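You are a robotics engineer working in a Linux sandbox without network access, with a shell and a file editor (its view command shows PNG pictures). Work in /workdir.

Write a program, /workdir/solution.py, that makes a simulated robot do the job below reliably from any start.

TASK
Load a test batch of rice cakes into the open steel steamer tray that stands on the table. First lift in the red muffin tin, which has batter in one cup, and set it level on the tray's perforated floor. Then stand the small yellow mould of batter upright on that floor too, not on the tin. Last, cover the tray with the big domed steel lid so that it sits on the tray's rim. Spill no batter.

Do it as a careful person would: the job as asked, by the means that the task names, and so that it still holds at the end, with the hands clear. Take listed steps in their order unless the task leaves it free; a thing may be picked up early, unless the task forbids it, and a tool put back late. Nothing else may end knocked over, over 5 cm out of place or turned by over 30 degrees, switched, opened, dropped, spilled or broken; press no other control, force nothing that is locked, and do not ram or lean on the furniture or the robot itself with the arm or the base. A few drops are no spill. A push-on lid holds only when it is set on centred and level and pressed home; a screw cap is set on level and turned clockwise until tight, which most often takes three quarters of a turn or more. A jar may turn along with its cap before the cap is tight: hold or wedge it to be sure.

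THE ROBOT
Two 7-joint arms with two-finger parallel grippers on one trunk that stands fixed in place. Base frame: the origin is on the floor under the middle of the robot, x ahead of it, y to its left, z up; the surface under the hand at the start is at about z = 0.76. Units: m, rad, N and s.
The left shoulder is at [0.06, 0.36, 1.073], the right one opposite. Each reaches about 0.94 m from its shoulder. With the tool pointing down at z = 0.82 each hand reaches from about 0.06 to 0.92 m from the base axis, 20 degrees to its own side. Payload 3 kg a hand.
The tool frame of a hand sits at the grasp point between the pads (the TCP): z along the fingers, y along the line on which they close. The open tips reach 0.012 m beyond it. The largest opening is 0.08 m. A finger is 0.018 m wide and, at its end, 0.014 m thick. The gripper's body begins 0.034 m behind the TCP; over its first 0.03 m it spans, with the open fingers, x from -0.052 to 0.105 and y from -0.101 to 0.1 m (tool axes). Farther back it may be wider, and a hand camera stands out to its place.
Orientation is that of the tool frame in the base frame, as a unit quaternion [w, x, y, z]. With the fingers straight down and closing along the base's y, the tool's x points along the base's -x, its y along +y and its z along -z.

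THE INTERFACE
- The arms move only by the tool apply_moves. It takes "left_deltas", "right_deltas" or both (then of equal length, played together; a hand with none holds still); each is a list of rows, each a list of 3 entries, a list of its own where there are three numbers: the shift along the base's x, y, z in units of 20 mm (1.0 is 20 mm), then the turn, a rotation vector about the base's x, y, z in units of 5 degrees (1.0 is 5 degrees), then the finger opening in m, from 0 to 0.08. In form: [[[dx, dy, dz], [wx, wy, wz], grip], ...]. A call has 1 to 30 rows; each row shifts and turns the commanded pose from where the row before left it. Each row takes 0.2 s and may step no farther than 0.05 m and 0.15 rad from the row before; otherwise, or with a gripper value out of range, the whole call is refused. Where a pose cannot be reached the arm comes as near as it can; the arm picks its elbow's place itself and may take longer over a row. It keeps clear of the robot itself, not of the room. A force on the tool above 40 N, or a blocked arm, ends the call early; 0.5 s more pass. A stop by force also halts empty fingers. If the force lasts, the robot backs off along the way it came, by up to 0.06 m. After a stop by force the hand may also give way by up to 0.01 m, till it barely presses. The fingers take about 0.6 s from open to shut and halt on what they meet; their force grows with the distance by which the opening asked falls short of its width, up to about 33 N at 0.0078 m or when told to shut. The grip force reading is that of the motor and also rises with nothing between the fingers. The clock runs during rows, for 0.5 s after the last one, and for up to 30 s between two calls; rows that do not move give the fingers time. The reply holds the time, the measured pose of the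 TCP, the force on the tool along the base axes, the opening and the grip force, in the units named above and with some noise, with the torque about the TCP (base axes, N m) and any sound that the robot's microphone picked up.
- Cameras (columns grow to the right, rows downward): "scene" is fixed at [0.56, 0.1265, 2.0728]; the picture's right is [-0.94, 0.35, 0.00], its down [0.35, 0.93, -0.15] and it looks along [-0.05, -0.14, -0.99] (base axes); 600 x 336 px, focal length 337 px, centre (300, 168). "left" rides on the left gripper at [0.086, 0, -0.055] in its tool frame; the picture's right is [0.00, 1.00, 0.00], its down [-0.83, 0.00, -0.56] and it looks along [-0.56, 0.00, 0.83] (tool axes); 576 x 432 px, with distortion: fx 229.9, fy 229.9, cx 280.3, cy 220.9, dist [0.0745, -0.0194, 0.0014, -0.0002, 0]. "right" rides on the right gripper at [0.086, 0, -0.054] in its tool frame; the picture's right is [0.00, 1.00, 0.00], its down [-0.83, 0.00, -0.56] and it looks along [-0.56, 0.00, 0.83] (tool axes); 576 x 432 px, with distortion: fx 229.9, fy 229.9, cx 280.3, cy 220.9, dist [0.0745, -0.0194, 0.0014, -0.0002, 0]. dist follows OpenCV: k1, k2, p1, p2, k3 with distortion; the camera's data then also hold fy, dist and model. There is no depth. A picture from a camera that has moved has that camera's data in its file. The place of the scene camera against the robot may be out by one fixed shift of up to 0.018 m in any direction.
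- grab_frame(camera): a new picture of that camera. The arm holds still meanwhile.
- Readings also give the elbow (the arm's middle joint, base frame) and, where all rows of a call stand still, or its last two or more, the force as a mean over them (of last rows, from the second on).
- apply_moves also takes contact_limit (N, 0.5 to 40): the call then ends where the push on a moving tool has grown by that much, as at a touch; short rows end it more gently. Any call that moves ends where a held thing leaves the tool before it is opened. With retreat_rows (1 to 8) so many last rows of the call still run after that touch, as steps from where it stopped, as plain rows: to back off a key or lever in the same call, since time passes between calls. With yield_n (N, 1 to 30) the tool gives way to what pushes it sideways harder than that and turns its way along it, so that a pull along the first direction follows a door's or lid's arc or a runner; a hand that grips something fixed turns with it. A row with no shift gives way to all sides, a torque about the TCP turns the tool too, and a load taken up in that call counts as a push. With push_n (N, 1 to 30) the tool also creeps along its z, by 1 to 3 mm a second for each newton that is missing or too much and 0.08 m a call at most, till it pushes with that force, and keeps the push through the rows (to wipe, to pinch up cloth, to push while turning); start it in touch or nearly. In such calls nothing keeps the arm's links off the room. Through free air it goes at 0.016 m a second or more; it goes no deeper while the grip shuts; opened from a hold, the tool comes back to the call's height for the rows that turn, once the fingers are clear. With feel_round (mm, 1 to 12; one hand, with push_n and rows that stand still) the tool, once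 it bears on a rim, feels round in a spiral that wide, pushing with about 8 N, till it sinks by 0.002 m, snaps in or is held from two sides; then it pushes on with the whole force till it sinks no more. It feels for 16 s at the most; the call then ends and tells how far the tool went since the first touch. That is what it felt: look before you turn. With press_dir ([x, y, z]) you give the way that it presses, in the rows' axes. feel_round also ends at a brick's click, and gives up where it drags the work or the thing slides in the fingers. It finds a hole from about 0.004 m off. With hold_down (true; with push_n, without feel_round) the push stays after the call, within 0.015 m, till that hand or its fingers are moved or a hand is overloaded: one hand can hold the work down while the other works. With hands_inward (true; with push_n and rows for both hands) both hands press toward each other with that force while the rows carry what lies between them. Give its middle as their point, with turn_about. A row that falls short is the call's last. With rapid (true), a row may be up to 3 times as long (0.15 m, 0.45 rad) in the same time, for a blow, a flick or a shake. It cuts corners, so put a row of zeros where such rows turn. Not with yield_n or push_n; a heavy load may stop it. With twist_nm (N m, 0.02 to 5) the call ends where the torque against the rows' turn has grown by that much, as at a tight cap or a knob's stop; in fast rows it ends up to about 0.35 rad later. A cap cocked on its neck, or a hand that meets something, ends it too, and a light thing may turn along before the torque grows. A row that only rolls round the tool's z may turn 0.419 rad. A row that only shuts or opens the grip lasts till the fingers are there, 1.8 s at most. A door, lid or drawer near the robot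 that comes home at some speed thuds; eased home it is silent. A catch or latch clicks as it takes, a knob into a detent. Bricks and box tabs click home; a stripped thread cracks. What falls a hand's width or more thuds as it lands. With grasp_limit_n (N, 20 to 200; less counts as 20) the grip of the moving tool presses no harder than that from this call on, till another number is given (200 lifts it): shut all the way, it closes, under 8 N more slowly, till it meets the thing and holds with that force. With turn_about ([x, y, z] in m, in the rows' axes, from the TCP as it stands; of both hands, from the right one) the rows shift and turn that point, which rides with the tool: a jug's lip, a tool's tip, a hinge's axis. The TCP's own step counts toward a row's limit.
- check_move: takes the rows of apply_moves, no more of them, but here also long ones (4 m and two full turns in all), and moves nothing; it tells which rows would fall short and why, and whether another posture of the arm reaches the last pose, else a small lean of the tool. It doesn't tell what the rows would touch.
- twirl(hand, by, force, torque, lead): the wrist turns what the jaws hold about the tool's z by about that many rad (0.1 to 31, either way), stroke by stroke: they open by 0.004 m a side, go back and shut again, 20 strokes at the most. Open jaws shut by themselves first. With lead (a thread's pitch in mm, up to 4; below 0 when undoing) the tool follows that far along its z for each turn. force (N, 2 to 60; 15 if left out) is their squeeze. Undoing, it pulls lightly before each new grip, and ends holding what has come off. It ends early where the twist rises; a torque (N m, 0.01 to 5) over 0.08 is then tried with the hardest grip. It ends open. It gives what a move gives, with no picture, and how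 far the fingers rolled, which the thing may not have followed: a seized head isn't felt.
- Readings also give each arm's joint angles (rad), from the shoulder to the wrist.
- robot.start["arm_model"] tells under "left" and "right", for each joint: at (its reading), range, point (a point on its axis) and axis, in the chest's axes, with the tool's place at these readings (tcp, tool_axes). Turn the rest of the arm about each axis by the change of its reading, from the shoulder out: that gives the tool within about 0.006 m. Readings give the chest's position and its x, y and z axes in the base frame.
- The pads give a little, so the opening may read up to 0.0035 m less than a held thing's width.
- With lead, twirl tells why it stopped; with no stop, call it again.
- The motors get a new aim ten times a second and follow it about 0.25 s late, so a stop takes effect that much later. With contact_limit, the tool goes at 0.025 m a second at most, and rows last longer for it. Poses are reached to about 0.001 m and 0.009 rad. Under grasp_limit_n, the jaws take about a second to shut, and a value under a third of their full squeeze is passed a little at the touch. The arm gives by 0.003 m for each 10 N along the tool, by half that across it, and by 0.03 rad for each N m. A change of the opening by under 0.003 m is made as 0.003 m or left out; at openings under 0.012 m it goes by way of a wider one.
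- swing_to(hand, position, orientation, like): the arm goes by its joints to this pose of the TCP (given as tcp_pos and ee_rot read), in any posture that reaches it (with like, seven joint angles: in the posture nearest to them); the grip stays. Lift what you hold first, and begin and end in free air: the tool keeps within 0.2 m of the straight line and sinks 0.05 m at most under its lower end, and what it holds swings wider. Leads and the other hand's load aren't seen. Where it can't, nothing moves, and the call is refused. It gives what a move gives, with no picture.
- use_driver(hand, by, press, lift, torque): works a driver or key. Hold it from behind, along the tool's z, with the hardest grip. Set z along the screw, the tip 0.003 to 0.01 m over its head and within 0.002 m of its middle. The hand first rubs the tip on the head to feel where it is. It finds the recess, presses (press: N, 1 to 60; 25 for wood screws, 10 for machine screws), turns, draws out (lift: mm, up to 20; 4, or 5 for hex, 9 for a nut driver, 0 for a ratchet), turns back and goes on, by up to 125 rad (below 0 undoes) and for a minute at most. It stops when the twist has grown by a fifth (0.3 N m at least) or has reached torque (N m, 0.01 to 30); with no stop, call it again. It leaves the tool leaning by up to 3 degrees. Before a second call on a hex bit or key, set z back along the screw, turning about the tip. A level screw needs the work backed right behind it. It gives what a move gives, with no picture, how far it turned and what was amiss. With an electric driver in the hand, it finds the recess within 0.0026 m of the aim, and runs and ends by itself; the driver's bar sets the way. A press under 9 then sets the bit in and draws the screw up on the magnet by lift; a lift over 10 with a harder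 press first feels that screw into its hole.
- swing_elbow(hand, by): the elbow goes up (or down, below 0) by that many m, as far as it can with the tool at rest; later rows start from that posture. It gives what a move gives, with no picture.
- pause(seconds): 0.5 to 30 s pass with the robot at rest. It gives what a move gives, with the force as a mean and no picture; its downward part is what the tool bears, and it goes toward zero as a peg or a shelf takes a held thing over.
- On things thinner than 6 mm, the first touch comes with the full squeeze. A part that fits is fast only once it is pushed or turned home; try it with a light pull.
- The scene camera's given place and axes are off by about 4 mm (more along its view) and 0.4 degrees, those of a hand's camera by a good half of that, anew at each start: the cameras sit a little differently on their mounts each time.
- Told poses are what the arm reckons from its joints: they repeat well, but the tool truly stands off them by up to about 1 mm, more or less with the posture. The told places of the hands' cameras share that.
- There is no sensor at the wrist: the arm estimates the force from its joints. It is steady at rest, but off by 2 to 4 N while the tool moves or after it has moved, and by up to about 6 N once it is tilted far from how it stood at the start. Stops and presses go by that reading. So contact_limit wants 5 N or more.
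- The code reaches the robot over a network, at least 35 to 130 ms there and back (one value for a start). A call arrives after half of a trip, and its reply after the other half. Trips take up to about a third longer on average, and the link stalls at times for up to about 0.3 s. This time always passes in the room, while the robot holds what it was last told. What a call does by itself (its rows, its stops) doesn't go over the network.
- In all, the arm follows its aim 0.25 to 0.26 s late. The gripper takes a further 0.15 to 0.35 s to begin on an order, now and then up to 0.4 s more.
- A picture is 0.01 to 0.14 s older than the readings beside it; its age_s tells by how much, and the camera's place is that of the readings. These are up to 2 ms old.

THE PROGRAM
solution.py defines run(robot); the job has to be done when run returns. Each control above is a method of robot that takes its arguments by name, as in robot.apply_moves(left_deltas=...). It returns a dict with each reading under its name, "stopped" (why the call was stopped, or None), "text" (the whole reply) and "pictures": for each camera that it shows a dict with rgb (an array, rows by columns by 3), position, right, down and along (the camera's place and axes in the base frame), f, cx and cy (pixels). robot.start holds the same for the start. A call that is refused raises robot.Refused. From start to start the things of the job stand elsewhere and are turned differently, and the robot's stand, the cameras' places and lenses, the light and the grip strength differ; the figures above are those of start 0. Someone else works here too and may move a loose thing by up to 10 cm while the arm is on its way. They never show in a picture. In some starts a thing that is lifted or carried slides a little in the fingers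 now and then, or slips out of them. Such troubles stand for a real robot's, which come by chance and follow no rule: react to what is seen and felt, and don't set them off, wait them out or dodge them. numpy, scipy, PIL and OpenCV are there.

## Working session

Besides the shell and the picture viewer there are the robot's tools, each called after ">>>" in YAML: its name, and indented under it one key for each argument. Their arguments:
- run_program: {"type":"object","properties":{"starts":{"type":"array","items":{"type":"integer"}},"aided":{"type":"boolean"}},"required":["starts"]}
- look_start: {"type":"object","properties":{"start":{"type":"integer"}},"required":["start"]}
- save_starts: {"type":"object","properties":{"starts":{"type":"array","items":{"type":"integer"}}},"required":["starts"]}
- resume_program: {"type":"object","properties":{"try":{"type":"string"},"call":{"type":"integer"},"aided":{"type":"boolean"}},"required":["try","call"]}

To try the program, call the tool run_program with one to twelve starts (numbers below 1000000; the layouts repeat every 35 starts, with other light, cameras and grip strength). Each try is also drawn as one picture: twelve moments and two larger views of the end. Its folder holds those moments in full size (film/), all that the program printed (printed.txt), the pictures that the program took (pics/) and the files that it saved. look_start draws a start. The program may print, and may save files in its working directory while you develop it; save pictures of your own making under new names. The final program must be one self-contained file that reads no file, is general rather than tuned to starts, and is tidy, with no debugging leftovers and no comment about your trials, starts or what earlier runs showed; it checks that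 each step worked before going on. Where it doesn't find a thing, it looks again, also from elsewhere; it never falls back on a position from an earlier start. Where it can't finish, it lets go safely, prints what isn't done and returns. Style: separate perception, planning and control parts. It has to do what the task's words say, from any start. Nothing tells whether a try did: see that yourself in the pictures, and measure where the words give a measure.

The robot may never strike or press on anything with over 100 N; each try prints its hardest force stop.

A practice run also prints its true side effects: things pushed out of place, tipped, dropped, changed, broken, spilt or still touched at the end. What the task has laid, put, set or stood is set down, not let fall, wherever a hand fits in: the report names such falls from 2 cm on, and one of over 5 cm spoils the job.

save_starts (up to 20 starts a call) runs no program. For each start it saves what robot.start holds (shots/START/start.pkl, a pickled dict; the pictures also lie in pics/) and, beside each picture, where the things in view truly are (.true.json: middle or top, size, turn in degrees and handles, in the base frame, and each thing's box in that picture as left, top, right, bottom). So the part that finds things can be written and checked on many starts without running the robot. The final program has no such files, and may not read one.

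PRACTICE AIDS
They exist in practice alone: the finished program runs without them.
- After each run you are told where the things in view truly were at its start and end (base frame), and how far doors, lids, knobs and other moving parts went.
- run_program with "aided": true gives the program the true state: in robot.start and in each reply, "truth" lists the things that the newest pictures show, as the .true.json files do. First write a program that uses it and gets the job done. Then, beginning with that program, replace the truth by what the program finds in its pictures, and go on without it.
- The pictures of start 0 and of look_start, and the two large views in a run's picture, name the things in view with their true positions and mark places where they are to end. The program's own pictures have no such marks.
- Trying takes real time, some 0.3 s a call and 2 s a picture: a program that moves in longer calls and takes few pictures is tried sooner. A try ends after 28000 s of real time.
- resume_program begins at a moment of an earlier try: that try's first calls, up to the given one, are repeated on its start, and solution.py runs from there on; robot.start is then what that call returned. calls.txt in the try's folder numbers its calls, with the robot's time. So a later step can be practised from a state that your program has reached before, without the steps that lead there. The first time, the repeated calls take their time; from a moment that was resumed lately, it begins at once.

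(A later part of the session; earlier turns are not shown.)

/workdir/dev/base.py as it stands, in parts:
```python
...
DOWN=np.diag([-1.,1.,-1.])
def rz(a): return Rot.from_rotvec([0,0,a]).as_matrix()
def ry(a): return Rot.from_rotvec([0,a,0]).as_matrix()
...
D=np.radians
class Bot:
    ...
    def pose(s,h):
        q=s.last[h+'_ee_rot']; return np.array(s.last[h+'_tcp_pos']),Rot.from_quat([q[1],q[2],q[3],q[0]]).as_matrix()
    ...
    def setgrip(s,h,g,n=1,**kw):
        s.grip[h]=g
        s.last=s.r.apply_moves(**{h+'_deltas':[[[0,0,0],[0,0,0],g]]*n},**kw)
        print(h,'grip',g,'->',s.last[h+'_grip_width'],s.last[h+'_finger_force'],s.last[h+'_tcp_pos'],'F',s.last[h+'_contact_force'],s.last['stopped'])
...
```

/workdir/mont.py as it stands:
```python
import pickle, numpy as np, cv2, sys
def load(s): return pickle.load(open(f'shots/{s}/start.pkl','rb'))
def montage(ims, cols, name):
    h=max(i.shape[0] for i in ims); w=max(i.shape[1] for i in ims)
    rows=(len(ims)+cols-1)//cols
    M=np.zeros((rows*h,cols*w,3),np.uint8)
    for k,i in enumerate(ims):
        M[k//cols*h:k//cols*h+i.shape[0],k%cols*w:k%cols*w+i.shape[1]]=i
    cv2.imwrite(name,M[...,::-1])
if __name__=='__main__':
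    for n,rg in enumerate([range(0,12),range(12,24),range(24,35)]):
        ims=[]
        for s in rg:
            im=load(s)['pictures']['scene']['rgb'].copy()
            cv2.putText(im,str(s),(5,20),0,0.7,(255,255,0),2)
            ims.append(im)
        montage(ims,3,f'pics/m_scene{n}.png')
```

View /workdir/pics/a.png

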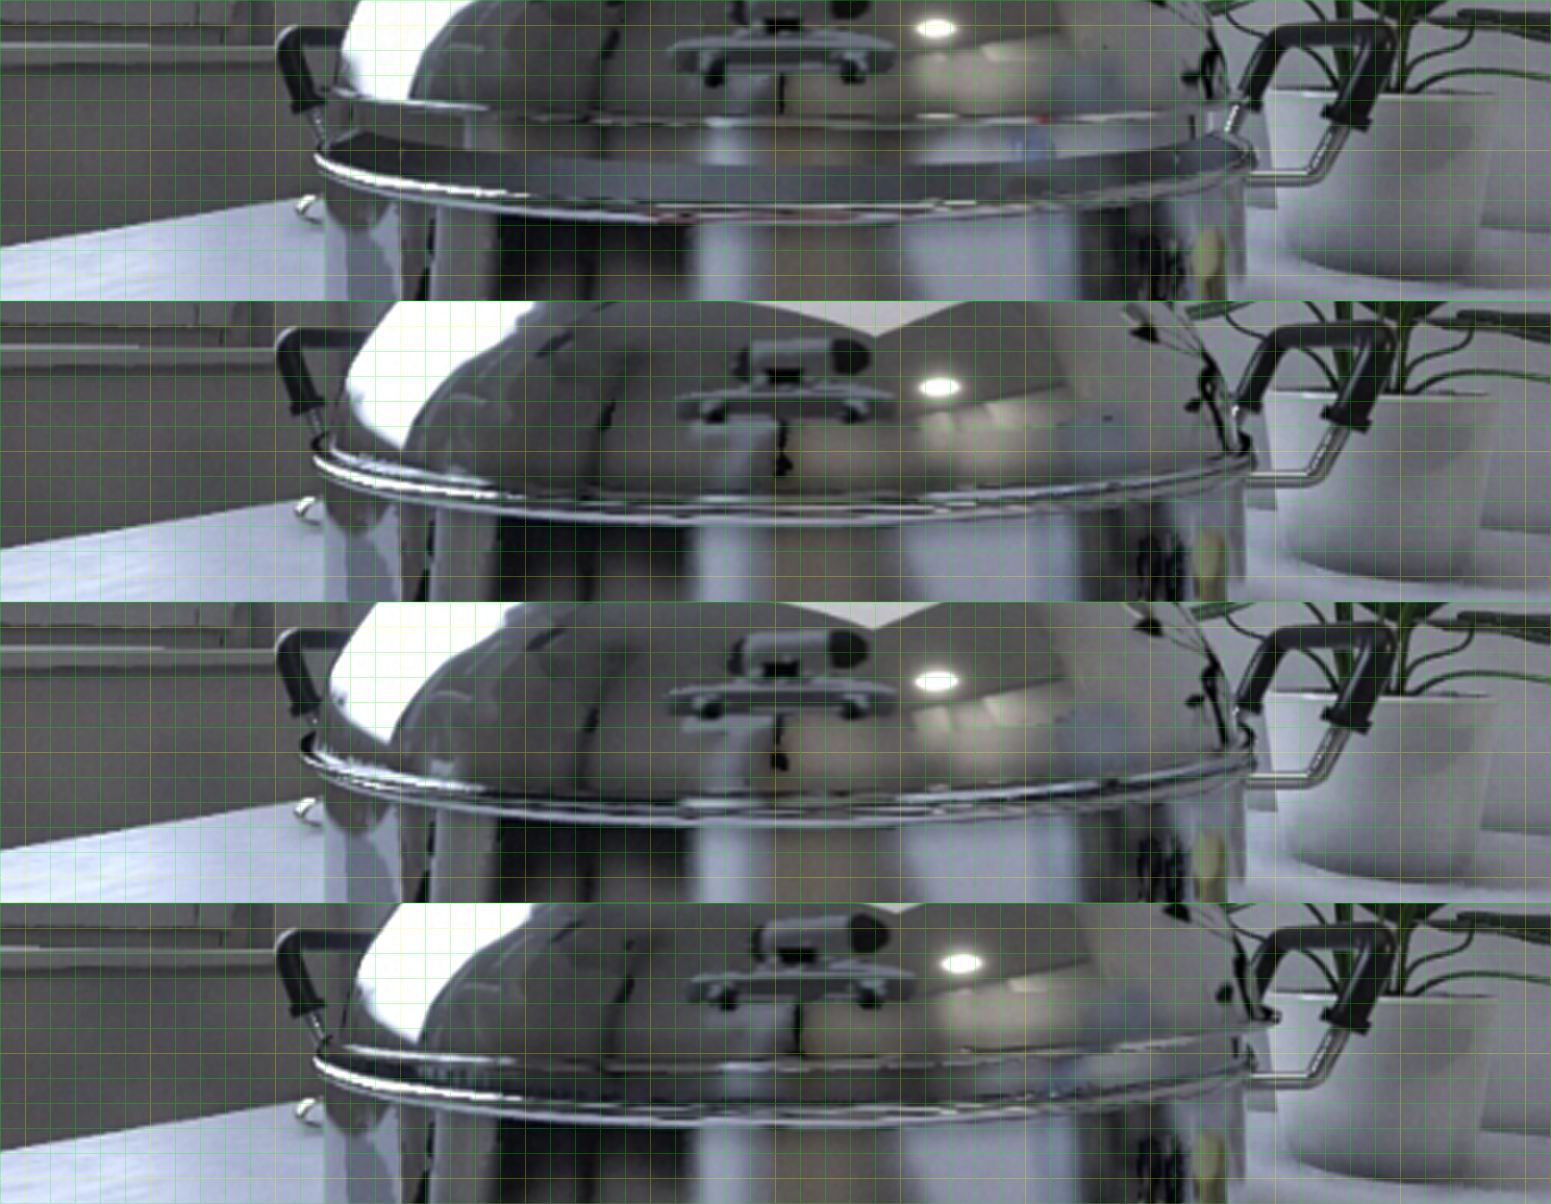

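```bash
cd /workdir; grep -A12 'clock: 18.5' runs/004_start0/printed.txt | grep right_ | head -2; cat > dev/e5.py <<'E'
LOG=[]
def T(a,t=0): return rz(a)@ry(-t)@DOWN
def unit(a): return np.array([np.cos(a),np.sin(a),0.])
SH={'left':np.array([0.06,0.36,1.073]),'right':np.array([0.06,-0.36,1.073])}
def azi(h,p): return np.arctan2(p[1]-SH[h][1],p[0]-SH[h][0])
class A(Bot):
    known={}
    def see(s,cam,tag):
        r=s.r.grab_frame(camera=cam); out=''
        for t in r['truth']:
            if t['name'] in('spare muffin tin','puto mould','steamer lid'):
                old=s.known.get(t['name']); s.known[t['name']]=t
                if old is None or old['centre']!=t['centre'] or old['tilt']!=t['tilt']: out+=f" | {t['name']} {t['centre']} yaw {t['yaw']} tilt {t['tilt']} {t.get('handles','')}"
            if t['name']=='upper steamer tray':
                c=t.get('top',t.get('centre'))[:2]
                if s.known.get('tray')!=c: out+=f' | tray {c}'
                s.known['tray']=c
        print('  SEE',tag,r['clock'],out)
        LOG.append(dict(tag=tag,cam=cam,reply={k:v for k,v in r.items() if k!='text'})); pickle.dump(LOG[-1],open(f'{len(LOG):02d}_{tag}.pkl','wb'))
    def at(s,n): return np.array(s.known[n]['centre'])
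    def mv(s,h,p,R=None,step=0.04,turn=0.12,**kw):
        rows=s.rows(h,p,R,step,turn,kw.pop('grip',None))
        for i in range(0,len(rows),30):
            s.last=s.r.apply_moves(**{h+'_deltas':rows[i:i+30]},**kw)
            if s.last['stopped']: print('STOPPED',s.last['stopped'][:150]); break
        for l in s.last['text'].split('\n'):
            if ':' not in l or not l.startswith(('clock','left','right','chest')): print('   TEXT',l[:200])
        q,Q=s.pose(h)
        print(h,s.last['clock'],q,'err',np.round(1000*(q-p),1),None if R is None else round(float(np.linalg.norm(Rot.from_matrix(R@Q.T).as_rotvec())),3),'F',s.last[h+'_contact_force'],'w',s.last[h+'_grip_width'],s.last[h+'_finger_force'],'q',np.round(s.last[h+'_joint angles'],1))
def campose(c,yaw,tilt):
    R=T(yaw,tilt); return np.array(c)-R@[0.086,0,-0.054],R
def run(robot):
    b=A(robot); TIN,M,L='spare muffin tin','puto mould','steamer lid'
    for h,y in(('left',0.24),('right',-0.22)): b.mv(h,*campose([0.36,y,1.25],0,D(-19)))
    b.see('left','surveyL'); b.see('right','surveyR'); b.see('scene','surveyS')
    c=np.array([*b.known['tray'],0.]); az=azi('right',c); al=azi('left',c); Z=np.array([0,0,1.])
    r=robot.check_move(right_deltas=[[[10,0,0],[0,0,0],0.08],[[20,0,-5],[0,0,10],0.08]]); print({k:v for k,v in r.items() if k!='pictures'})
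    r=robot.check_move(right_deltas=[[[10,0,0],[0,0,0],0.08]]); print(r['text'])
    b.mv('left',*campose(c-0.27*unit(al)+1.15*Z,al,0)); b.see('left','trayL')
    b.mv('left',*campose([0.36,0.40,1.25],D(-35),0))
    for k,d in enumerate((-50,70)):
        b.mv('right',*campose(c-0.15*unit(az+D(d))-0.03*unit(az)+1.09*Z,az+D(d),0)); b.see('right',f'trayR{k}')
    # tin
    for attempt in range(3):
        t=b.at(TIN); t[2]=0; a=D(b.known[TIN]['yaw']%180+90) if b.known[TIN]['yaw']%180<90 else D(b.known[TIN]['yaw']%180-90)
        b.mv('right',t-0.03*unit(a)+1.0*Z,T(a),grip=0.06); b.see('right','tinHigh')
        t=b.at(TIN); t[2]=0
        b.mv('right',t+0.86*Z,T(a)); b.see('right','tinLow')
        if np.linalg.norm((b.at(TIN)-t)[:2])>0.004: continue
        b.mv('right',t+0.81*Z,T(a),step=0.02); b.mv('right',t+0.780*Z,T(a),step=0.005,contact_limit=8)
        b.setgrip('right',0.0); b.see('right','tinGrip')
        b.mv('right',t+0.935*Z,T(a),step=0.015); b.see('right','tinLift')
        if b.last['right_grip_width']<0.01: b.setgrip('right',0.06); b.mv('right',t+1.0*Z,T(a)); b.see('right','tinLost'); continue
        g=c-0.033*unit(az+D(90))-0.018*unit(az)
        b.mv('right',g+0.935*Z,T(az),step=0.02,turn=0.06); b.see('right','tinOver'); b.see('left','tinOverL')
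        b.mv('right',g+0.805*Z,T(az),step=0.015); b.mv('right',g+0.775*Z,T(az),step=0.004,contact_limit=7); b.see('right','tinDown')
        b.setgrip('right',0.055); b.mv('right',g+1.0*Z,T(az),step=0.025); b.see('right','tinDone'); break
    for attempt in range(3):
        t=b.at(M); t[2]=0; l=b.at(L); a=np.arctan2(l[1]-t[1],l[0]-t[0])
        b.mv('right',t-0.03*unit(a)+1.0*Z,T(a),grip=0.08); b.see('right','mouldHigh')
        t=b.at(M); t[2]=0
        b.mv('right',t+0.84*Z,T(a)); b.see('right','mouldLow')
        if np.linalg.norm((b.at(M)-t)[:2])>0.004: continue
        b.mv('right',t+0.780*Z,T(a),step=0.005,contact_limit=8)
        b.setgrip('right',0.0); b.see('right','mouldGrip')
        b.mv('right',t+0.93*Z,T(a),step=0.015); b.see('right','mouldLift')
        if b.last['right_grip_width']<0.03: b.setgrip('right',0.08); b.mv('right',t+1.0*Z,T(a)); b.see('right','mouldLost'); continue
        g=c+0.108*unit(az+D(90))-0.03*unit(az); a=az+D(100)
        b.mv('right',g+0.93*Z,T(a),step=0.02,turn=0.06); b.see('right','mouldOver')
        b.mv('right',g+0.805*Z,T(a),step=0.015); b.mv('right',g+0.775*Z,T(a),step=0.004,contact_limit=7); b.see('right','mouldDown')
        b.setgrip('right',0.08); b.mv('right',g+1.0*Z,T(a),step=0.025); b.see('right','mouldDone'); break
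    b.mv('right',*campose([0.33,-0.45,1.2],D(35),0)); b.see('right','parkR')
    H=lambda: np.array(b.known[L]['handles'][0])
    def views(a,tag):
        for k,d in enumerate((40,-40)):
            b.mv('left',*campose(H()-0.17*unit(a+D(d))+0.115*Z,a+D(d),D(20)),grip=0.06); b.see('left',f'{tag}{k}')
    for attempt in range(3):
        a=D(b.known[L]['yaw']%180-180); views(a,'lidView'); h=H(); R=T(a,D(45))
        b.mv('left',h-0.08*R[:,2],R); b.see('left','lidPre')
        if np.linalg.norm(H()-h)>0.004: continue
        b.mv('left',h-0.03*R[:,2],R,step=0.02); b.mv('left',h,R,step=0.005,contact_limit=8); b.see('left','lidOpen')
        b.setgrip('left',0.0); b.see('left','lidGrip')
        b.mv('left',h+0.04*Z,R,step=0.008)
        if b.last['left_grip_width']>0.008: b.mv('left',h+[0,0.075,0.055],R,step=0.015)
        if b.last['left_grip_width']>0.008: b.mv('left',h+[0,0.075,0.205],R,step=0.02)
        b.see('left','lidLift')
        if b.last['left_grip_width']<0.008: b.setgrip('left',0.06); b.mv('left',h+0.15*Z,R); b.see('left','lidLost'); continue
        R=T(al,D(45))
        b.mv('left',c+1.183*Z,R,step=0.02,turn=0.06); b.see('left','lidOver'); b.see('right','lidOverR')
        b.mv('left',c+1.115*Z,R,step=0.012); b.see('left','lidHover'); b.see('right','lidHoverR'); b.see('scene','lidHoverS')
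        b.mv('left',c+1.08*Z,R,step=0.003,contact_limit=9); b.see('left','lidDown')
        b.setgrip('left',0.06); p,_=b.pose('left'); b.mv('left',p-0.08*R[:,2],R,step=0.02); b.see('left','endPre')
        views(al,'endView'); b.see('right','endR'); break
E
cat dev/base.py dev/e5.py > solution.py
```

```text
right_tcp_pos: [0.36, -0.2799, 0.8198]
right_ee_rot: [0.001, 0.708, -0.707, 0.001]
```

>>> run_program:
  starts: [24,27,3,7]
  aided: true

```text
start 24: the program crashed; ended at 3 s after 3 calls; force stops 0; side effects: none; picture: runs/007_start24/film.png
truly, at the start (base frame, m): spare muffin tin middle [0.46, -0.28, 0.776], turned 0.0 degrees; upper steamer tray top [0.82, -0.1, 0.763], turned -70.0 degrees; puto mould middle [0.419, -0.032, 0.775], turned -135.0 degrees; steamer lid middle [0.57, 0.3, 0.874], turned -90.0 degrees; rim of the upper steamer tray top [0.82, -0.1, 0.866], turned -78.0 degrees
truly, at the end (base frame, m): spare muffin tin middle [0.46, -0.28, 0.776], turned 0.0 degrees; upper steamer tray top [0.82, -0.1, 0.763], turned -70.0 degrees; puto mould middle [0.419, -0.032, 0.775], turned -135.0 degrees; steamer lid middle [0.57, 0.3, 0.874], turned -90.0 degrees; rim of the upper steamer tray top [0.82, -0.1, 0.866], turned -78.0 degrees
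left 1.4 [0.424  0.2401 1.1709] err [ 0.3  0.1 -0. ] 0.008 F [0.5, -0.9, 0.2] w 0.0799 0.1 q [ 0.3 -0.3 -0.   2.1  0.1  1.7  0.3]
right 2.5 [ 0.4238 -0.2199  1.1707] err [ 0.1  0.1 -0.2] 0.004 F [0.1, 0.0, 1.0] w 0.0799 0.0 q [ 0.1 -0.3  0.1  2.1  0.1  1.7  0.3]
Traceback (most recent call last):
  File "solution.py", line 85, in run
    b.see('left','surveyL'); b.see('right','surveyR'); b.see('scene','surveyS')
    ~~~~~^^^^^^^^^^^^^^^^^^
  File "solution.py", line 68, in see
    print('  SEE',tag,r['clock'],out)
                      ~^^^^^^^^^
KeyError: 'clock'

start 27: the program crashed; ended at 4 s after 3 calls; force stops 0; side effects: none; picture: runs/007_start27/film.png
truly, at the start (base frame, m): spare muffin tin middle [0.36, -0.38, 0.776], turned 0.0 degrees; upper steamer tray top [0.72, -0.2, 0.763], turned -70.0 degrees; puto mould middle [0.32, -0.196, 0.775], turned -93.0 degrees; steamer lid middle [0.47, 0.2, 0.874], turned -90.0 degrees; rim of the upper steamer tray top [0.72, -0.2, 0.866], turned -78.0 degrees
truly, at the end (base frame, m): spare muffin tin middle [0.36, -0.38, 0.776], turned 0.0 degrees; upper steamer tray top [0.72, -0.2, 0.763], turned -70.0 degrees; puto mould middle [0.32, -0.196, 0.775], turned -93.0 degrees; steamer lid middle [0.47, 0.2, 0.874], turned -90.0 degrees; rim of the upper steamer tray top [0.72, -0.2, 0.866], turned -78.0 degrees
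left 2.0 [0.4237 0.2396 1.171 ] err [-0.  -0.4  0.1] 0.004 F [-1.1, -0.3, -0.1] w 0.08 0.0 q [ 0.4 -0.3 -0.1  2.1  0.1  1.7  0.3]
right 3.8 [ 0.4231 -0.2196  1.1713] err [-0.6  0.4  0.4] 0.006 F [-0.9, 0.0, 1.5] w 0.08 0.1 q [ 0.  -0.3  0.3  2.1  0.2  1.7  0.2]
Traceback (most recent call last):
  File "solution.py", line 85, in run
    b.see('left','surveyL'); b.see('right','surveyR'); b.see('scene','surveyS')
    ~~~~~^^^^^^^^^^^^^^^^^^
  File "solution.py", line 68, in see
    print('  SEE',tag,r['clock'],out)
                      ~^^^^^^^^^
KeyError: 'clock'

start 3: the program crashed; ended at 3 s after 3 calls; force stops 0; side effects: none; picture: runs/007_start3/film.png
truly, at the start (base frame, m): spare muffin tin middle [0.36, -0.28, 0.776], turned 0.0 degrees; upper steamer tray top [0.72, -0.1, 0.763], turned -70.0 degrees; puto mould middle [0.321, -0.06, 0.775], turned 157.0 degrees; steamer lid middle [0.47, 0.3, 0.874], turned -90.0 degrees; rim of the upper steamer tray top [0.72, -0.1, 0.866], turned -78.0 degrees
truly, at the end (base frame, m): spare muffin tin middle [0.36, -0.28, 0.776], turned 0.0 degrees; upper steamer tray top [0.72, -0.1, 0.763], turned -70.0 degrees; puto mould middle [0.321, -0.06, 0.775], turned 157.0 degrees; steamer lid middle [0.47, 0.3, 0.874], turned -90.0 degrees; rim of the upper steamer tray top [0.72, -0.1, 0.866], turned -78.0 degrees
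left 1.4 [0.4233 0.2396 1.1714] err [-0.4 -0.4  0.5] 0.004 F [2.4, 0.5, -0.3] w 0.08 0.0 q [ 0.2 -0.3  0.1  2.1  0.1  1.7  0.2]
right 2.7 [ 0.423  -0.2207  1.1706] err [-0.7 -0.7 -0.3] 0.004 F [-0.6, 0.7, 2.0] w 0.08 0.2 q [ 0.1 -0.3  0.2  2.1  0.1  1.7  0.3]
Traceback (most recent call last):
  File "solution.py", line 85, in run
    b.see('left','surveyL'); b.see('right','surveyR'); b.see('scene','surveyS')
    ~~~~~^^^^^^^^^^^^^^^^^^
  File "solution.py", line 68, in see
    print('  SEE',tag,r['clock'],out)
                      ~^^^^^^^^^
KeyError: 'clock'

start 7: the program crashed; ended at 3 s after 3 calls; force stops 0; side effects: none; picture: runs/007_start7/film.png
truly, at the start (base frame, m): spare muffin tin middle [0.41, -0.23, 0.776], turned 0.0 degrees; upper steamer tray top [0.77, -0.05, 0.763], turned -70.0 degrees; puto mould middle [0.316, 0.007, 0.775], turned -15.0 degrees; steamer lid middle [0.52, 0.35, 0.874], turned -90.0 degrees; rim of the upper steamer tray top [0.77, -0.05, 0.866], turned -78.0 degrees; upper steamer tray middle [0.77, -0.05, 0.85], turned -70.0 degrees; anthurium leaf middle [0.962, -0.404, 1.012], turned to 0.1 degrees (shut -25.0, open 35.0); part-topped muffin tin middle [0.69, -0.502, 0.776], turned 127.0 degrees
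truly, at the end (base frame, m): spare muffin tin middle [0.41, -0.23, 0.776], turned 0.0 degrees; upper steamer tray top [0.77, -0.05, 0.763], turned -70.0 degrees; puto mould middle [0.316, 0.007, 0.775], turned -15.0 degrees; steamer lid middle [0.52, 0.35, 0.874], turned -90.0 degrees; rim of the upper steamer tray top [0.77, -0.05, 0.866], turned -78.0 degrees
truly, parts that move: anthurium leaf turns from -25 (shut) to 35 (open) degrees: 0.1 at the start, 0.1 to 0.1 on the way, 0.1 at the end
left 1.2 [0.4234 0.2393 1.1713] err [-0.3 -0.7  0.4] 0.007 F [-0.4, 0.2, 0.8] w 0.0799 0.3 q [ 0.1 -0.4  0.1  2.1  0.1  1.7  0.2]
right 2.8 [ 0.4239 -0.2197  1.1713] err [0.2 0.3 0.4] 0.007 F [1.2, 0.4, 1.0] w 0.0799 0.0 q [ 0.2 -0.3  0.1  2.1  0.1  1.7  0.3]
Traceback (most recent call last):
  File "solution.py", line 85, in run
    b.see('left','surveyL'); b.see('right','surveyR'); b.see('scene','surveyS')
    ~~~~~^^^^^^^^^^^^^^^^^^
  File "solution.py", line 68, in see
    print('  SEE',tag,r['clock'],out)
                      ~^^^^^^^^^
KeyError: 'clock'
```

```bash
cd /workdir; sed -i "s/print('  SEE',tag,r\['clock'\],out)/print('  SEE',tag,out)/; s/LOG.append(dict(tag=tag,cam=cam,/LOG.append(dict(tag=tag,cam=cam,last=s.last,/" dev/e5.py; cat dev/base.py dev/e5.py > solution.py; python3 -c "
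import pickle; d=pickle.load(open('runs/004_start0/t0.pkl','rb')); print(d.keys(), d['text'])"
```

```text
dict_keys(['stopped', 'text', 'taken', 'truth', 'pictures']) taken
```

>>> run_program:
  starts: [24,27,3]
  aided: true

```text
start 24: the program ran to its end; ended at 104 s after 84 calls; force stops 0; side effects: none; picture: runs/008_start24/film.png
truly, at the start (base frame, m): spare muffin tin middle [0.46, -0.28, 0.776], turned 0.0 degrees; upper steamer tray top [0.82, -0.1, 0.763], turned -70.0 degrees; puto mould middle [0.419, -0.032, 0.775], turned -135.0 degrees; steamer lid middle [0.57, 0.3, 0.874], turned -90.0 degrees; rim of the upper steamer tray top [0.82, -0.1, 0.866], turned -78.0 degrees
truly, at the end (base frame, m): steamer lid middle [0.821, -0.1, 0.984], turned -31.0 degrees; upper steamer tray middle [0.82, -0.1, 0.85], turned -70.0 degrees
truly, parts that move: anthurium leaf turns from -25 (shut) to 35 (open) degrees: 0 at the start, 0 to 0 on the way, 0 at the end; anthurium leaf turns from -25 (shut) to 35 (open) degrees: 0 at the start, 0 to 0 on the way, 0 at the end; anthurium leaf turns from -25 (shut) to 35 (open) degrees: 0.1 at the start, 0.1 to 0.1 on the way, 0.1 at the end; anthurium leaf turns from -25 (shut) to 35 (open) degrees: 0 at the start, 0 to 0 on the way, 0 at the end; anthurium flower turns from -25 (shut) to 35 (open) degrees: -0 at the start, -0 to -0 on the way, -0 at the end; anthurium leaf turns from -25 (shut) to 35 (open) degrees: 0.1 at the start, 0.1 to 0.1 on the way, 0.1 at the end; anthurium leaf turns from -25 (shut) to 35 (open) degrees: 0.1 at the start, 0.1 to 0.1 on the way, 0.1 at the end; anthurium flower turns from -25 (shut) to 35 (open) degrees: 0 at the start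, 0 to 0 on the way, 0 at the end
.5] 0.006 F [1.5, 2.8, 2.9] w 0.0601 0.0 q [ 0.4  0.1 -0.5  2.2  1.   1.2 -2.3]
  SEE lidOpen 
left grip 0.0 -> 0.0135 27.8 [0.5703, 0.3007, 0.9784] F [1.5, 2.7, 3.2] None
  SEE lidGrip 
left 82.9 [0.5696 0.3001 1.0178] err [-0.4  0.1 -0.2] 0.006 F [0.2, 1.8, -6.4] w 0.0135 28.7 q [ 0.4  0.  -0.5  2.2  0.9  1.2 -2.2]
left 84.7 [0.5703 0.3746 1.0324] err [ 0.3 -0.4 -0.6] 0.01 F [1.0, -0.7, -6.4] w 0.0135 28.1 q [ 0.3  0.1 -0.6  2.2  0.8  1.3 -2.2]
left 86.8 [0.5703 0.3762 1.183 ] err [0.3 1.2 0. ] 0.002 F [1.6, 1.8, -6.4] w 0.0135 27.9 q [ 0.3 -0.1 -0.6  2.   0.7  1.5 -2. ]
  SEE lidLift  | steamer lid [0.571, 0.376, 1.078] yaw -90.0 tilt 0 [[0.57, 0.376, 1.183]]
left 92.9 [ 0.8188 -0.1002  1.1833] err [-1.2 -0.2  0.3] 0.009 F [2.1, 0.6, -6.3] w 0.0135 27.7 q [ 0.8  0.9 -0.5  0.8  0.5  0.7 -0.2]
  SEE lidOver  | steamer lid [0.821, -0.099, 1.071] yaw -32.0 tilt 1 [[0.82, -0.1, 1.176]]
  SEE lidOverR  | steamer lid [0.82, -0.099, 1.071] yaw -32.0 tilt 1 [[0.82, -0.1, 1.175]]
left 94.8 [ 0.8202 -0.0997  1.115 ] err [0.2 0.3 0. ] 0.004 F [1.1, 1.1, -5.1] w 0.0135 28.0 q [ 0.8  0.9 -0.5  1.   0.6  0.6 -0.3]
  SEE lidHover  | steamer lid [0.821, -0.099, 1.003] yaw -31.0 tilt 1 [[0.821, -0.099, 1.107]]
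  SEE lidHoverR  | steamer lid [0.821, -0.098, 1.002] yaw -31.0 tilt 1 [[0.821, -0.099, 1.107]]
  SEE lidHoverS  | steamer lid [0.821, -0.099, 1.002] yaw -31.0 tilt 1 [[0.821, -0.1, 1.106]]
STOPPED stopped in row 10 (left hand): the force on the tool changed by as much as was asked; the commanded pose now lies on the row's line, as far along as t
   TEXT stopped in row 10 (left hand): the force on the tool changed by as much as was asked; the commanded pose now lies on the row's line, as far along as the tool got
left 97.5 [ 0.8202 -0.1001  1.0958] err [ 0.2 -0.1 15.8] 0.004 F [0.3, 2.1, -3.1] w 0.0135 28.2 q [ 0.8  0.9 -0.5  1.   0.6  0.5 -0.3]
  SEE lidDown  | steamer lid [0.821, -0.1, 0.984] yaw -31.0 tilt 0 [[0.821, -0.1, 1.088]]
left grip 0.06 -> 0.0597 0.1 [0.8196, -0.1, 1.0955] F [1.2, 1.1, 1.3] None
left 100.5 [ 0.7715 -0.0697  1.152 ] err [ 0.3  1.  -0.1] 0.005 F [0.3, 1.0, 0.6] w 0.0597 0.1 q [ 1.   0.6 -0.6  1.4  0.6  0.5 -0.3]
  SEE endPre 
left 102.4 [ 0.7556 -0.0992  1.1728] err [ 4.5 11.6 -8.9] 0.209 F [-0.5, 1.4, -0.8] w 0.0597 0.0 q [ 0.8  1.  -0.7  0.4  0.4  1.4  0.5]
  SEE endView0 
left 104.3 [ 0.7767 -0.0658  1.1778] err [-21.5 -32.7  -3.9] 0.608 F [1.2, 1.3, -0.1] w 0.0597 0.1 q [ 0.6  1.  -0.4  0.5  0.4  1.3 -0.2]
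  SEE endView1 
  SEE endR

start 27: the program ran to its end; ended at 123 s after 97 calls; force stops 0; side effects: none; picture: runs/008_start27/film.png
truly, at the start (base frame, m): spare muffin tin middle [0.36, -0.38, 0.776], turned 0.0 degrees; upper steamer tray top [0.72, -0.2, 0.763], turned -70.0 degrees; puto mould middle [0.32, -0.196, 0.775], turned -93.0 degrees; steamer lid middle [0.47, 0.2, 0.874], turned -90.0 degrees; rim of the upper steamer tray top [0.72, -0.2, 0.866], turned -78.0 degrees
truly, at the end (base frame, m): steamer lid middle [0.722, -0.197, 0.984], turned -40.0 degrees; upper steamer tray middle [0.72, -0.2, 0.85], turned -70.0 degrees
truly, parts that move: anthurium leaf turns from -25 (shut) to 35 (open) degrees: 0.1 at the start, 0.1 to 0.1 on the way, 0.1 at the end; anthurium leaf turns from -25 (shut) to 35 (open) degrees: 0 at the start, 0 to 0 on the way, 0 at the end; anthurium leaf turns from -25 (shut) to 35 (open) degrees: 0 at the start, 0 to 0 on the way, 0 at the end; anthurium flower turns from -25 (shut) to 35 (open) degrees: -0 at the start, -0 to -0 on the way, -0 at the end; anthurium leaf turns from -25 (shut) to 35 (open) degrees: 0.1 at the start, 0.1 to 0.1 on the way, 0.1 at the end; anthurium leaf turns from -25 (shut) to 35 (open) degrees: 0.1 at the start, 0.1 to 0.1 on the way, 0.1 at the end; anthurium leaf turns from -25 (shut) to 35 (open) degrees: 0 at the start, 0 to 0 on the way, 0 at the end
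   0.9 -2.1]
left 96.6 [0.4704 0.1991 0.9781] err [ 0.4 -0.9  0.1] 0.004 F [3.1, 1.8, 2.5] w 0.06 0.1 q [ 0.4 -0.2 -0.2  2.6  1.   0.9 -2.2]
  SEE lidOpen 
left grip 0.0 -> 0.0135 33.7 [0.4703, 0.1993, 0.9784] F [3.2, 1.7, 2.8] None
  SEE lidGrip 
left 99.6 [0.4703 0.1997 1.0177] err [ 0.3 -0.3 -0.3] 0.003 F [1.3, 0.7, -6.0] w 0.0135 34.1 q [ 0.4 -0.3 -0.2  2.6  1.   0.9 -2.1]
left 101.3 [0.469  0.2759 1.0323] err [-1.   0.9 -0.7] 0.004 F [1.6, 0.2, -2.6] w 0.0135 34.5 q [ 0.3 -0.3 -0.3  2.6  0.8  1.1 -2.1]
left 103.5 [0.4704 0.2749 1.1829] err [ 0.4 -0.1 -0.1] 0.003 F [0.0, 2.4, -4.8] w 0.0135 33.6 q [ 0.2 -0.5 -0.3  2.4  0.7  1.3 -1.8]
  SEE lidLift  | steamer lid [0.471, 0.275, 1.078] yaw -90.0 tilt 1 [[0.47, 0.275, 1.183]]
left 109.6 [ 0.7184 -0.1998  1.1829] err [-1.6  0.2 -0.1] 0.003 F [2.5, 0.9, -4.6] w 0.0133 33.6 q [ 0.8  0.7 -0.1  1.1  0.1  0.6 -0. ]
  SEE lidOver  | steamer lid [0.719, -0.197, 1.075] yaw -40.0 tilt 2 [[0.718, -0.199, 1.18]]
  SEE lidOverR  | steamer lid [0.718, -0.197, 1.075] yaw -40.0 tilt 2 [[0.717, -0.2, 1.179]]
left 111.6 [ 0.7202 -0.2003  1.1152] err [ 0.2 -0.3  0.2] 0.005 F [2.3, 0.5, -3.6] w 0.0133 34.3 q [ 0.8  0.7 -0.1  1.2  0.1  0.4 -0.1]
  SEE lidHover  | steamer lid [0.72, -0.197, 1.007] yaw -40.0 tilt 2 [[0.719, -0.2, 1.112]]
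  SEE lidHoverR 
  SEE lidHoverS 
STOPPED stopped in row 11 (left hand): the force on the tool changed by as much as was asked; the commanded pose now lies on the row's line, as far along as t
   TEXT stopped in row 11 (left hand): the force on the tool changed by as much as was asked; the commanded pose now lies on the row's line, as far along as the tool got
left 114.7 [ 0.7222 -0.1976  1.093 ] err [ 2.2  2.4 13. ] 0.009 F [1.5, 2.7, -4.1] w 0.0133 34.1 q [ 0.8  0.7 -0.1  1.3  0.1  0.4 -0.1]
  SEE lidDown  | steamer lid [0.721, -0.197, 0.985] yaw -40.0 tilt 0 [[0.721, -0.197, 1.09]]
left grip 0.06 -> 0.0598 0.0 [0.722, -0.1976, 1.0942] F [2.2, 4.3, 2.9] None
left 118.1 [ 0.6792 -0.1611  1.1494] err [ 0.3 -0.1 -1.4] 0.006 F [1.1, 2.7, 1.5] w 0.0598 0.1 q [ 0.8  0.5 -0.1  1.5  0.1  0.4 -0.1]
  SEE endPre  | steamer lid [0.722, -0.197, 0.984] yaw -40.0 tilt 0 [[0.722, -0.197, 1.088]]
left 120.2 [ 0.6527 -0.1929  1.1791] err [ 1.4  3.7 -2.6] 0.074 F [2.0, 1.8, -1.9] w 0.0598 0.1 q [ 0.9  0.9 -0.3  0.5  0.   1.4  0.7]
  SEE endView0 
left 123.3 [ 0.6995 -0.1366  1.1805] err [-10.6  -9.3  -1.2] 0.226 F [-1.1, 0.3, 1.1] w 0.0598 0.1 q [ 0.6  0.9  0.   0.6  0.2  1.4 -0.6]
  SEE endView1 
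  SEE endR

start 3: the program ran to its end; ended at 103 s after 84 calls; force stops 0; side effects: none; picture: runs/008_start3/film.png
truly, at the start (base frame, m): spare muffin tin middle [0.36, -0.28, 0.776], turned 0.0 degrees; upper steamer tray top [0.72, -0.1, 0.763], turned -70.0 degrees; puto mould middle [0.321, -0.06, 0.775], turned 157.0 degrees; steamer lid middle [0.47, 0.3, 0.874], turned -90.0 degrees; rim of the upper steamer tray top [0.72, -0.1, 0.866], turned -78.0 degrees
truly, at the end (base frame, m): steamer lid middle [0.719, -0.1, 0.984], turned -35.0 degrees; upper steamer tray middle [0.72, -0.1, 0.85], turned -70.0 degrees
truly, parts that move: anthurium leaf turns from -25 (shut) to 35 (open) degrees: 0 at the start, 0 to 0 on the way, 0 at the end; anthurium leaf turns from -25 (shut) to 35 (open) degrees: 0 at the start, 0 to 0 on the way, 0 at the end; anthurium leaf turns from -25 (shut) to 35 (open) degrees: 0.1 at the start, 0.1 to 0.1 on the way, 0.1 at the end; anthurium leaf turns from -25 (shut) to 35 (open) degrees: 0 at the start, 0 to 0 on the way, 0 at the end; anthurium flower turns from -25 (shut) to 35 (open) degrees: -0 at the start, -0 to -0 on the way, -0 at the end; anthurium leaf turns from -25 (shut) to 35 (open) degrees: 0.1 at the start, 0.1 to 0.1 on the way, 0.1 at the end; anthurium leaf turns from -25 (shut) to 35 (open) degrees: 0.1 at the start, 0.1 to 0.1 on the way, 0.1 at the end; anthurium flower turns from -25 (shut) to 35 (open) degrees: 0 at the start, 0 to 0 on the way, 0 at the end
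 -0.8  2.6  0.7  1.  -2.1]
left 75.6 [0.47   0.3006 0.9786] err [0.  0.6 0.6] 0.007 F [1.4, 0.1, -1.1] w 0.06 0.1 q [ 0.7 -0.2 -0.8  2.6  0.8  1.  -2.2]
  SEE lidOpen 
left grip 0.0 -> 0.0135 25.5 [0.47, 0.3003, 0.9783] F [0.8, -0.4, -0.7] None
  SEE lidGrip 
left 78.9 [0.4706 0.3004 1.0179] err [ 0.6  0.4 -0.1] 0.004 F [-0.2, -1.2, -7.8] w 0.0135 25.7 q [ 0.7 -0.4 -0.8  2.6  0.7  1.  -2.1]
left 80.6 [0.4696 0.3745 1.0329] err [-0.4 -0.5 -0.1] 0.002 F [0.8, -0.1, -9.2] w 0.0135 26.2 q [ 0.6 -0.3 -0.9  2.5  0.6  1.1 -2.1]
left 82.8 [0.4694 0.3752 1.1832] err [-0.6  0.2  0.2] 0.007 F [-0.3, 1.1, -8.6] w 0.0135 26.2 q [ 0.5 -0.5 -0.7  2.3  0.4  1.4 -1.8]
  SEE lidLift  | steamer lid [0.471, 0.375, 1.079] yaw -90.0 tilt 1 [[0.469, 0.375, 1.183]]
left 88.8 [ 0.7212 -0.1004  1.183 ] err [ 1.2 -0.4  0. ] 0.005 F [-3.4, 1.2, -8.3] w 0.0135 26.1 q [ 0.9  0.5 -0.4  1.5  0.3  0.4 -0.2]
  SEE lidOver  | steamer lid [0.722, -0.1, 1.077] yaw -35.0 tilt 1 [[0.721, -0.101, 1.182]]
  SEE lidOverR  | steamer lid [0.721, -0.1, 1.077] yaw -35.0 tilt 1 [[0.721, -0.101, 1.182]]
left 90.7 [ 0.7195 -0.0995  1.1152] err [-0.5  0.5  0.2] 0.007 F [-0.6, 0.7, -7.8] w 0.0135 25.7 q [ 0.9  0.5 -0.3  1.6  0.4  0.3 -0.2]
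  SEE lidHover  | steamer lid [0.719, -0.098, 1.01] yaw -34.0 tilt 1 [[0.719, -0.1, 1.114]]
  SEE lidHoverR  | steamer lid [0.72, -0.098, 1.01] yaw -34.0 tilt 1 [[0.72, -0.1, 1.114]]
  SEE lidHoverS 
STOPPED stopped in row 12 (left hand): the force on the tool changed by as much as was asked; the commanded pose now lies on the row's line, as far along as t
   TEXT stopped in row 12 (left hand): the force on the tool changed by as much as was asked; the commanded pose now lies on the row's line, as far along as the tool got
left 94.0 [ 0.7197 -0.0998  1.0894] err [-0.3  0.2  9.4] 0.004 F [-0.7, 2.0, -6.4] w 0.0135 26.3 q [ 0.9  0.5 -0.3  1.6  0.4  0.3 -0.3]
  SEE lidDown  | steamer lid [0.719, -0.1, 0.984] yaw -35.0 tilt 0 [[0.719, -0.1, 1.088]]
left grip 0.06 -> 0.06 0.0 [0.7199, -0.0999, 1.0893] F [-0.5, 2.0, -2.4] None
left 97.7 [ 0.6732 -0.067   1.1459] err [-0.3  0.6  0. ] 0.005 F [-1.5, 0.8, -1.6] w 0.06 0.2 q [ 1.   0.3 -0.4  1.8  0.3  0.3 -0.2]
  SEE endPre 
left 99.8 [ 0.6486 -0.106   1.1811] err [ 0.   0.3 -0.6] 0.005 F [-0.5, 1.8, -0.4] w 0.06 0.0 q [ 1.1  0.6 -0.6  1.2  0.1  1.2  0.7]
  SEE endView0 
left 102.8 [ 0.7002 -0.0317  1.1816] err [-0.3  0.  -0.1] 0.01 F [-1.8, -0.4, -2.0] w 0.06 0.1 q [ 0.7  0.5 -0.3  1.1  0.4  1.3 -0.9]
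  SEE endView1 
  SEE endR
```

```bash
cd /workdir; sed -n '7,9p' runs/008_start24/printed.txt | cut -c1-900; for s in 24 27 3; do echo == $s; grep -E 'SEE.*\||STOPPED' runs/008_start$s/printed.txt | grep -v -E 'lid(Over|Hover|Lift|Down)|survey|STOPPED stopped in row [0-9]* \(.*changed' | cut -c1-170; grep -E '^(left|right) [0-9]' runs/008_start$s/printed.txt | awk -F'[][]' '{split($5,a," "); if (a[1]>0.02) print}' | cut -c1-150; done
```

```text
every row is in reach
left 5.2 [ 0.6621 -0.0048  1.0961] err [-0.5 -0.1  0.1] 0.007 F [1.6, 1.5, 1.8] w 0.0799 0.2 q [ 0.4  0.5  0.1  1.3 -0.1  1.3  0. ]
  SEE trayL 
== 24
  SEE tinGrip  | spare muffin tin [0.461, -0.28, 0.776] yaw 0.0 tilt 0 
  SEE tinLift  | spare muffin tin [0.459, -0.28, 0.931] yaw 0.0 tilt 0 
  SEE tinOver  | spare muffin tin [0.814, -0.137, 0.932] yaw -71.0 tilt 0 
  SEE tinDown  | spare muffin tin [0.815, -0.137, 0.779] yaw -71.0 tilt 0 
  SEE tinDone  | spare muffin tin [0.814, -0.137, 0.779] yaw -71.0 tilt 0 
  SEE mouldGrip  | puto mould [0.42, -0.033, 0.775] yaw -135.0 tilt 0 
  SEE mouldLift  | puto mould [0.418, -0.032, 0.925] yaw -135.0 tilt 0 
  SEE mouldOver  | puto mould [0.757, -0.007, 0.925] yaw -82.0 tilt 1 
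  SEE mouldDown  | puto mould [0.757, -0.007, 0.778] yaw -82.0 tilt 0 
left 102.4 [ 0.7556 -0.0992  1.1728] err [ 4.5 11.6 -8.9] 0.209 F [-0.5, 1.4, -0.8] w 0.0597 0.0 q [ 0.8  1.  -0.7  0.4  0.4  1.4  0.5]
left 104.3 [ 0.7767 -0.0658  1.1778] err [-21.5 -32.7  -3.9] 0.608 F [1.2, 1.3, -0.1] w 0.0597 0.1 q [ 0.6  1.  -0.4  0.5  0.4  1.3 -0.2]
== 27
  SEE tinGrip  | spare muffin tin [0.359, -0.38, 0.776] yaw 0.0 tilt 0 
STOPPED stopped in row 8 (right hand): the held thing left the tool; the commanded pose is now the measured one
  SEE tinLift  | spare muffin tin [0.358, -0.378, 0.776] yaw 0.0 tilt 0 
  SEE tinGrip  | spare muffin tin [0.357, -0.378, 0.776] yaw 0.0 tilt 0 
  SEE tinLift  | spare muffin tin [0.358, -0.378, 0.922] yaw 0.0 tilt 0 
  SEE tinOver  | spare muffin tin [0.71, -0.235, 0.922] yaw -76.0 tilt 0 
  SEE tinDown  | spare muffin tin [0.71, -0.236, 0.779] yaw -76.0 tilt 0 
  SEE mouldLift  | puto mould [0.32, -0.195, 0.924] yaw -93.0 tilt 0 
  SEE mouldOver  | puto mould [0.666, -0.101, 0.923] yaw -49.0 tilt 1 
  SEE mouldDown  | puto mould [0.665, -0.101, 0.778] yaw -48.0 tilt 0 
  SEE endPre  | steamer lid [0.722, -0.197, 0.984] yaw -40.0 tilt 0 [[0.722, -0.197, 1.088]]
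left 120.2 [ 0.6527 -0.1929  1.1791] err [ 1.4  3.7 -2.6] 0.074 F [2.0, 1.8, -1.9] w 0.0598 0.1 q [ 0.9  0.9 -0.3  0.5  0.   1.4  0.7]
left 123.3 [ 0.6995 -0.1366  1.1805] err [-10.6  -9.3  -1.2] 0.226 F [-1.1, 0.3, 1.1] w 0.0598 0.1 q [ 0.6  0.9  0.   0.6  0.2  1.4 -0.6]
== 3
  SEE tinLift  | spare muffin tin [0.36, -0.278, 0.93] yaw 0.0 tilt 0 
  SEE tinOver  | spare muffin tin [0.717, -0.137, 0.929] yaw -69.0 tilt 1 
  SEE tinDown  | spare muffin tin [0.716, -0.137, 0.779] yaw -69.0 tilt 0 
  SEE mouldLift  | puto mould [0.321, -0.06, 0.926] yaw 156.0 tilt 1 
  SEE mouldOver  | puto mould [0.653, -0.011, 0.925] yaw -150.0 tilt 0 
  SEE mouldDown  | puto mould [0.653, -0.011, 0.778] yaw -150.0 tilt 1 
  SEE mouldDone  | puto mould [0.653, -0.011, 0.778] yaw -150.0 tilt 0 
```

```bash
cd /workdir; sed -n '4,7p' runs/008_start24/printed.txt | cut -c1-700; cat > dev/data.py <<'E'
import pickle, glob, numpy as np, sys
sys.path.insert(0,'/workdir')
from mont import montage
def shot(run,tag,k=0):
    d=pickle.load(open(sorted(glob.glob(f'/workdir/runs/{run}/[0-9][0-9]_{tag}.pkl'))[k],'rb'))
    return d
def pic(run,tag,k=0):
    d=shot(run,tag,k); return d['reply']['pictures'][d['cam']]
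def truth(run,tag,name,k=0):
    for t in shot(run,tag,k)['reply']['truth']:
        if t['name']==name: return t
E
python3 - <<'E'
import sys; sys.path.insert(0,'dev')
from data import *
montage([pic('008_start24',t)['rgb'] for t in ['surveyL','surveyR','trayL','trayR0','trayR1','tinOverL']]+[pic('008_start27',t)['rgb'] for t in ['lidView0','lidView1','lidPre','lidGrip','lidHover','lidHoverR']],3,'pics/a.png')
E
```

```text
  SEE surveyR 
  SEE surveyS 
{'stopped': None, 'text': 'right hand would fall short: row 2 (row 2: the arm is stretched; short by 0.318 m and 0.663 rad; no clear posture reaches the last pose from here)', 'right hand would fall short': 'row 2 (row 2: the arm is stretched; short by 0.318 m and 0.663 rad; no clear posture reaches the last pose from here)', 'truth': [{'name': 'spare muffin tin', 'centre': [0.46, -0.28, 0.776], 'size': [0.186, 0.268, 0.032], 'yaw': 0.0, 'tilt': 0, 'foot_top_z': [0.76, 0.792]}, {'name': 'upper steamer tray', 'top': [0.82, -0.1, 0.763], 'size': [0.38, 0.28], 'yaw': -70.0}, {'name': 'puto mould', 'centre': [0.419, -0.032, 0.775], 'size': [0.058, 0.055, 0.03], 'yaw': -135.0, 'tilt': 0, 'foot_to
every row is in reach
```

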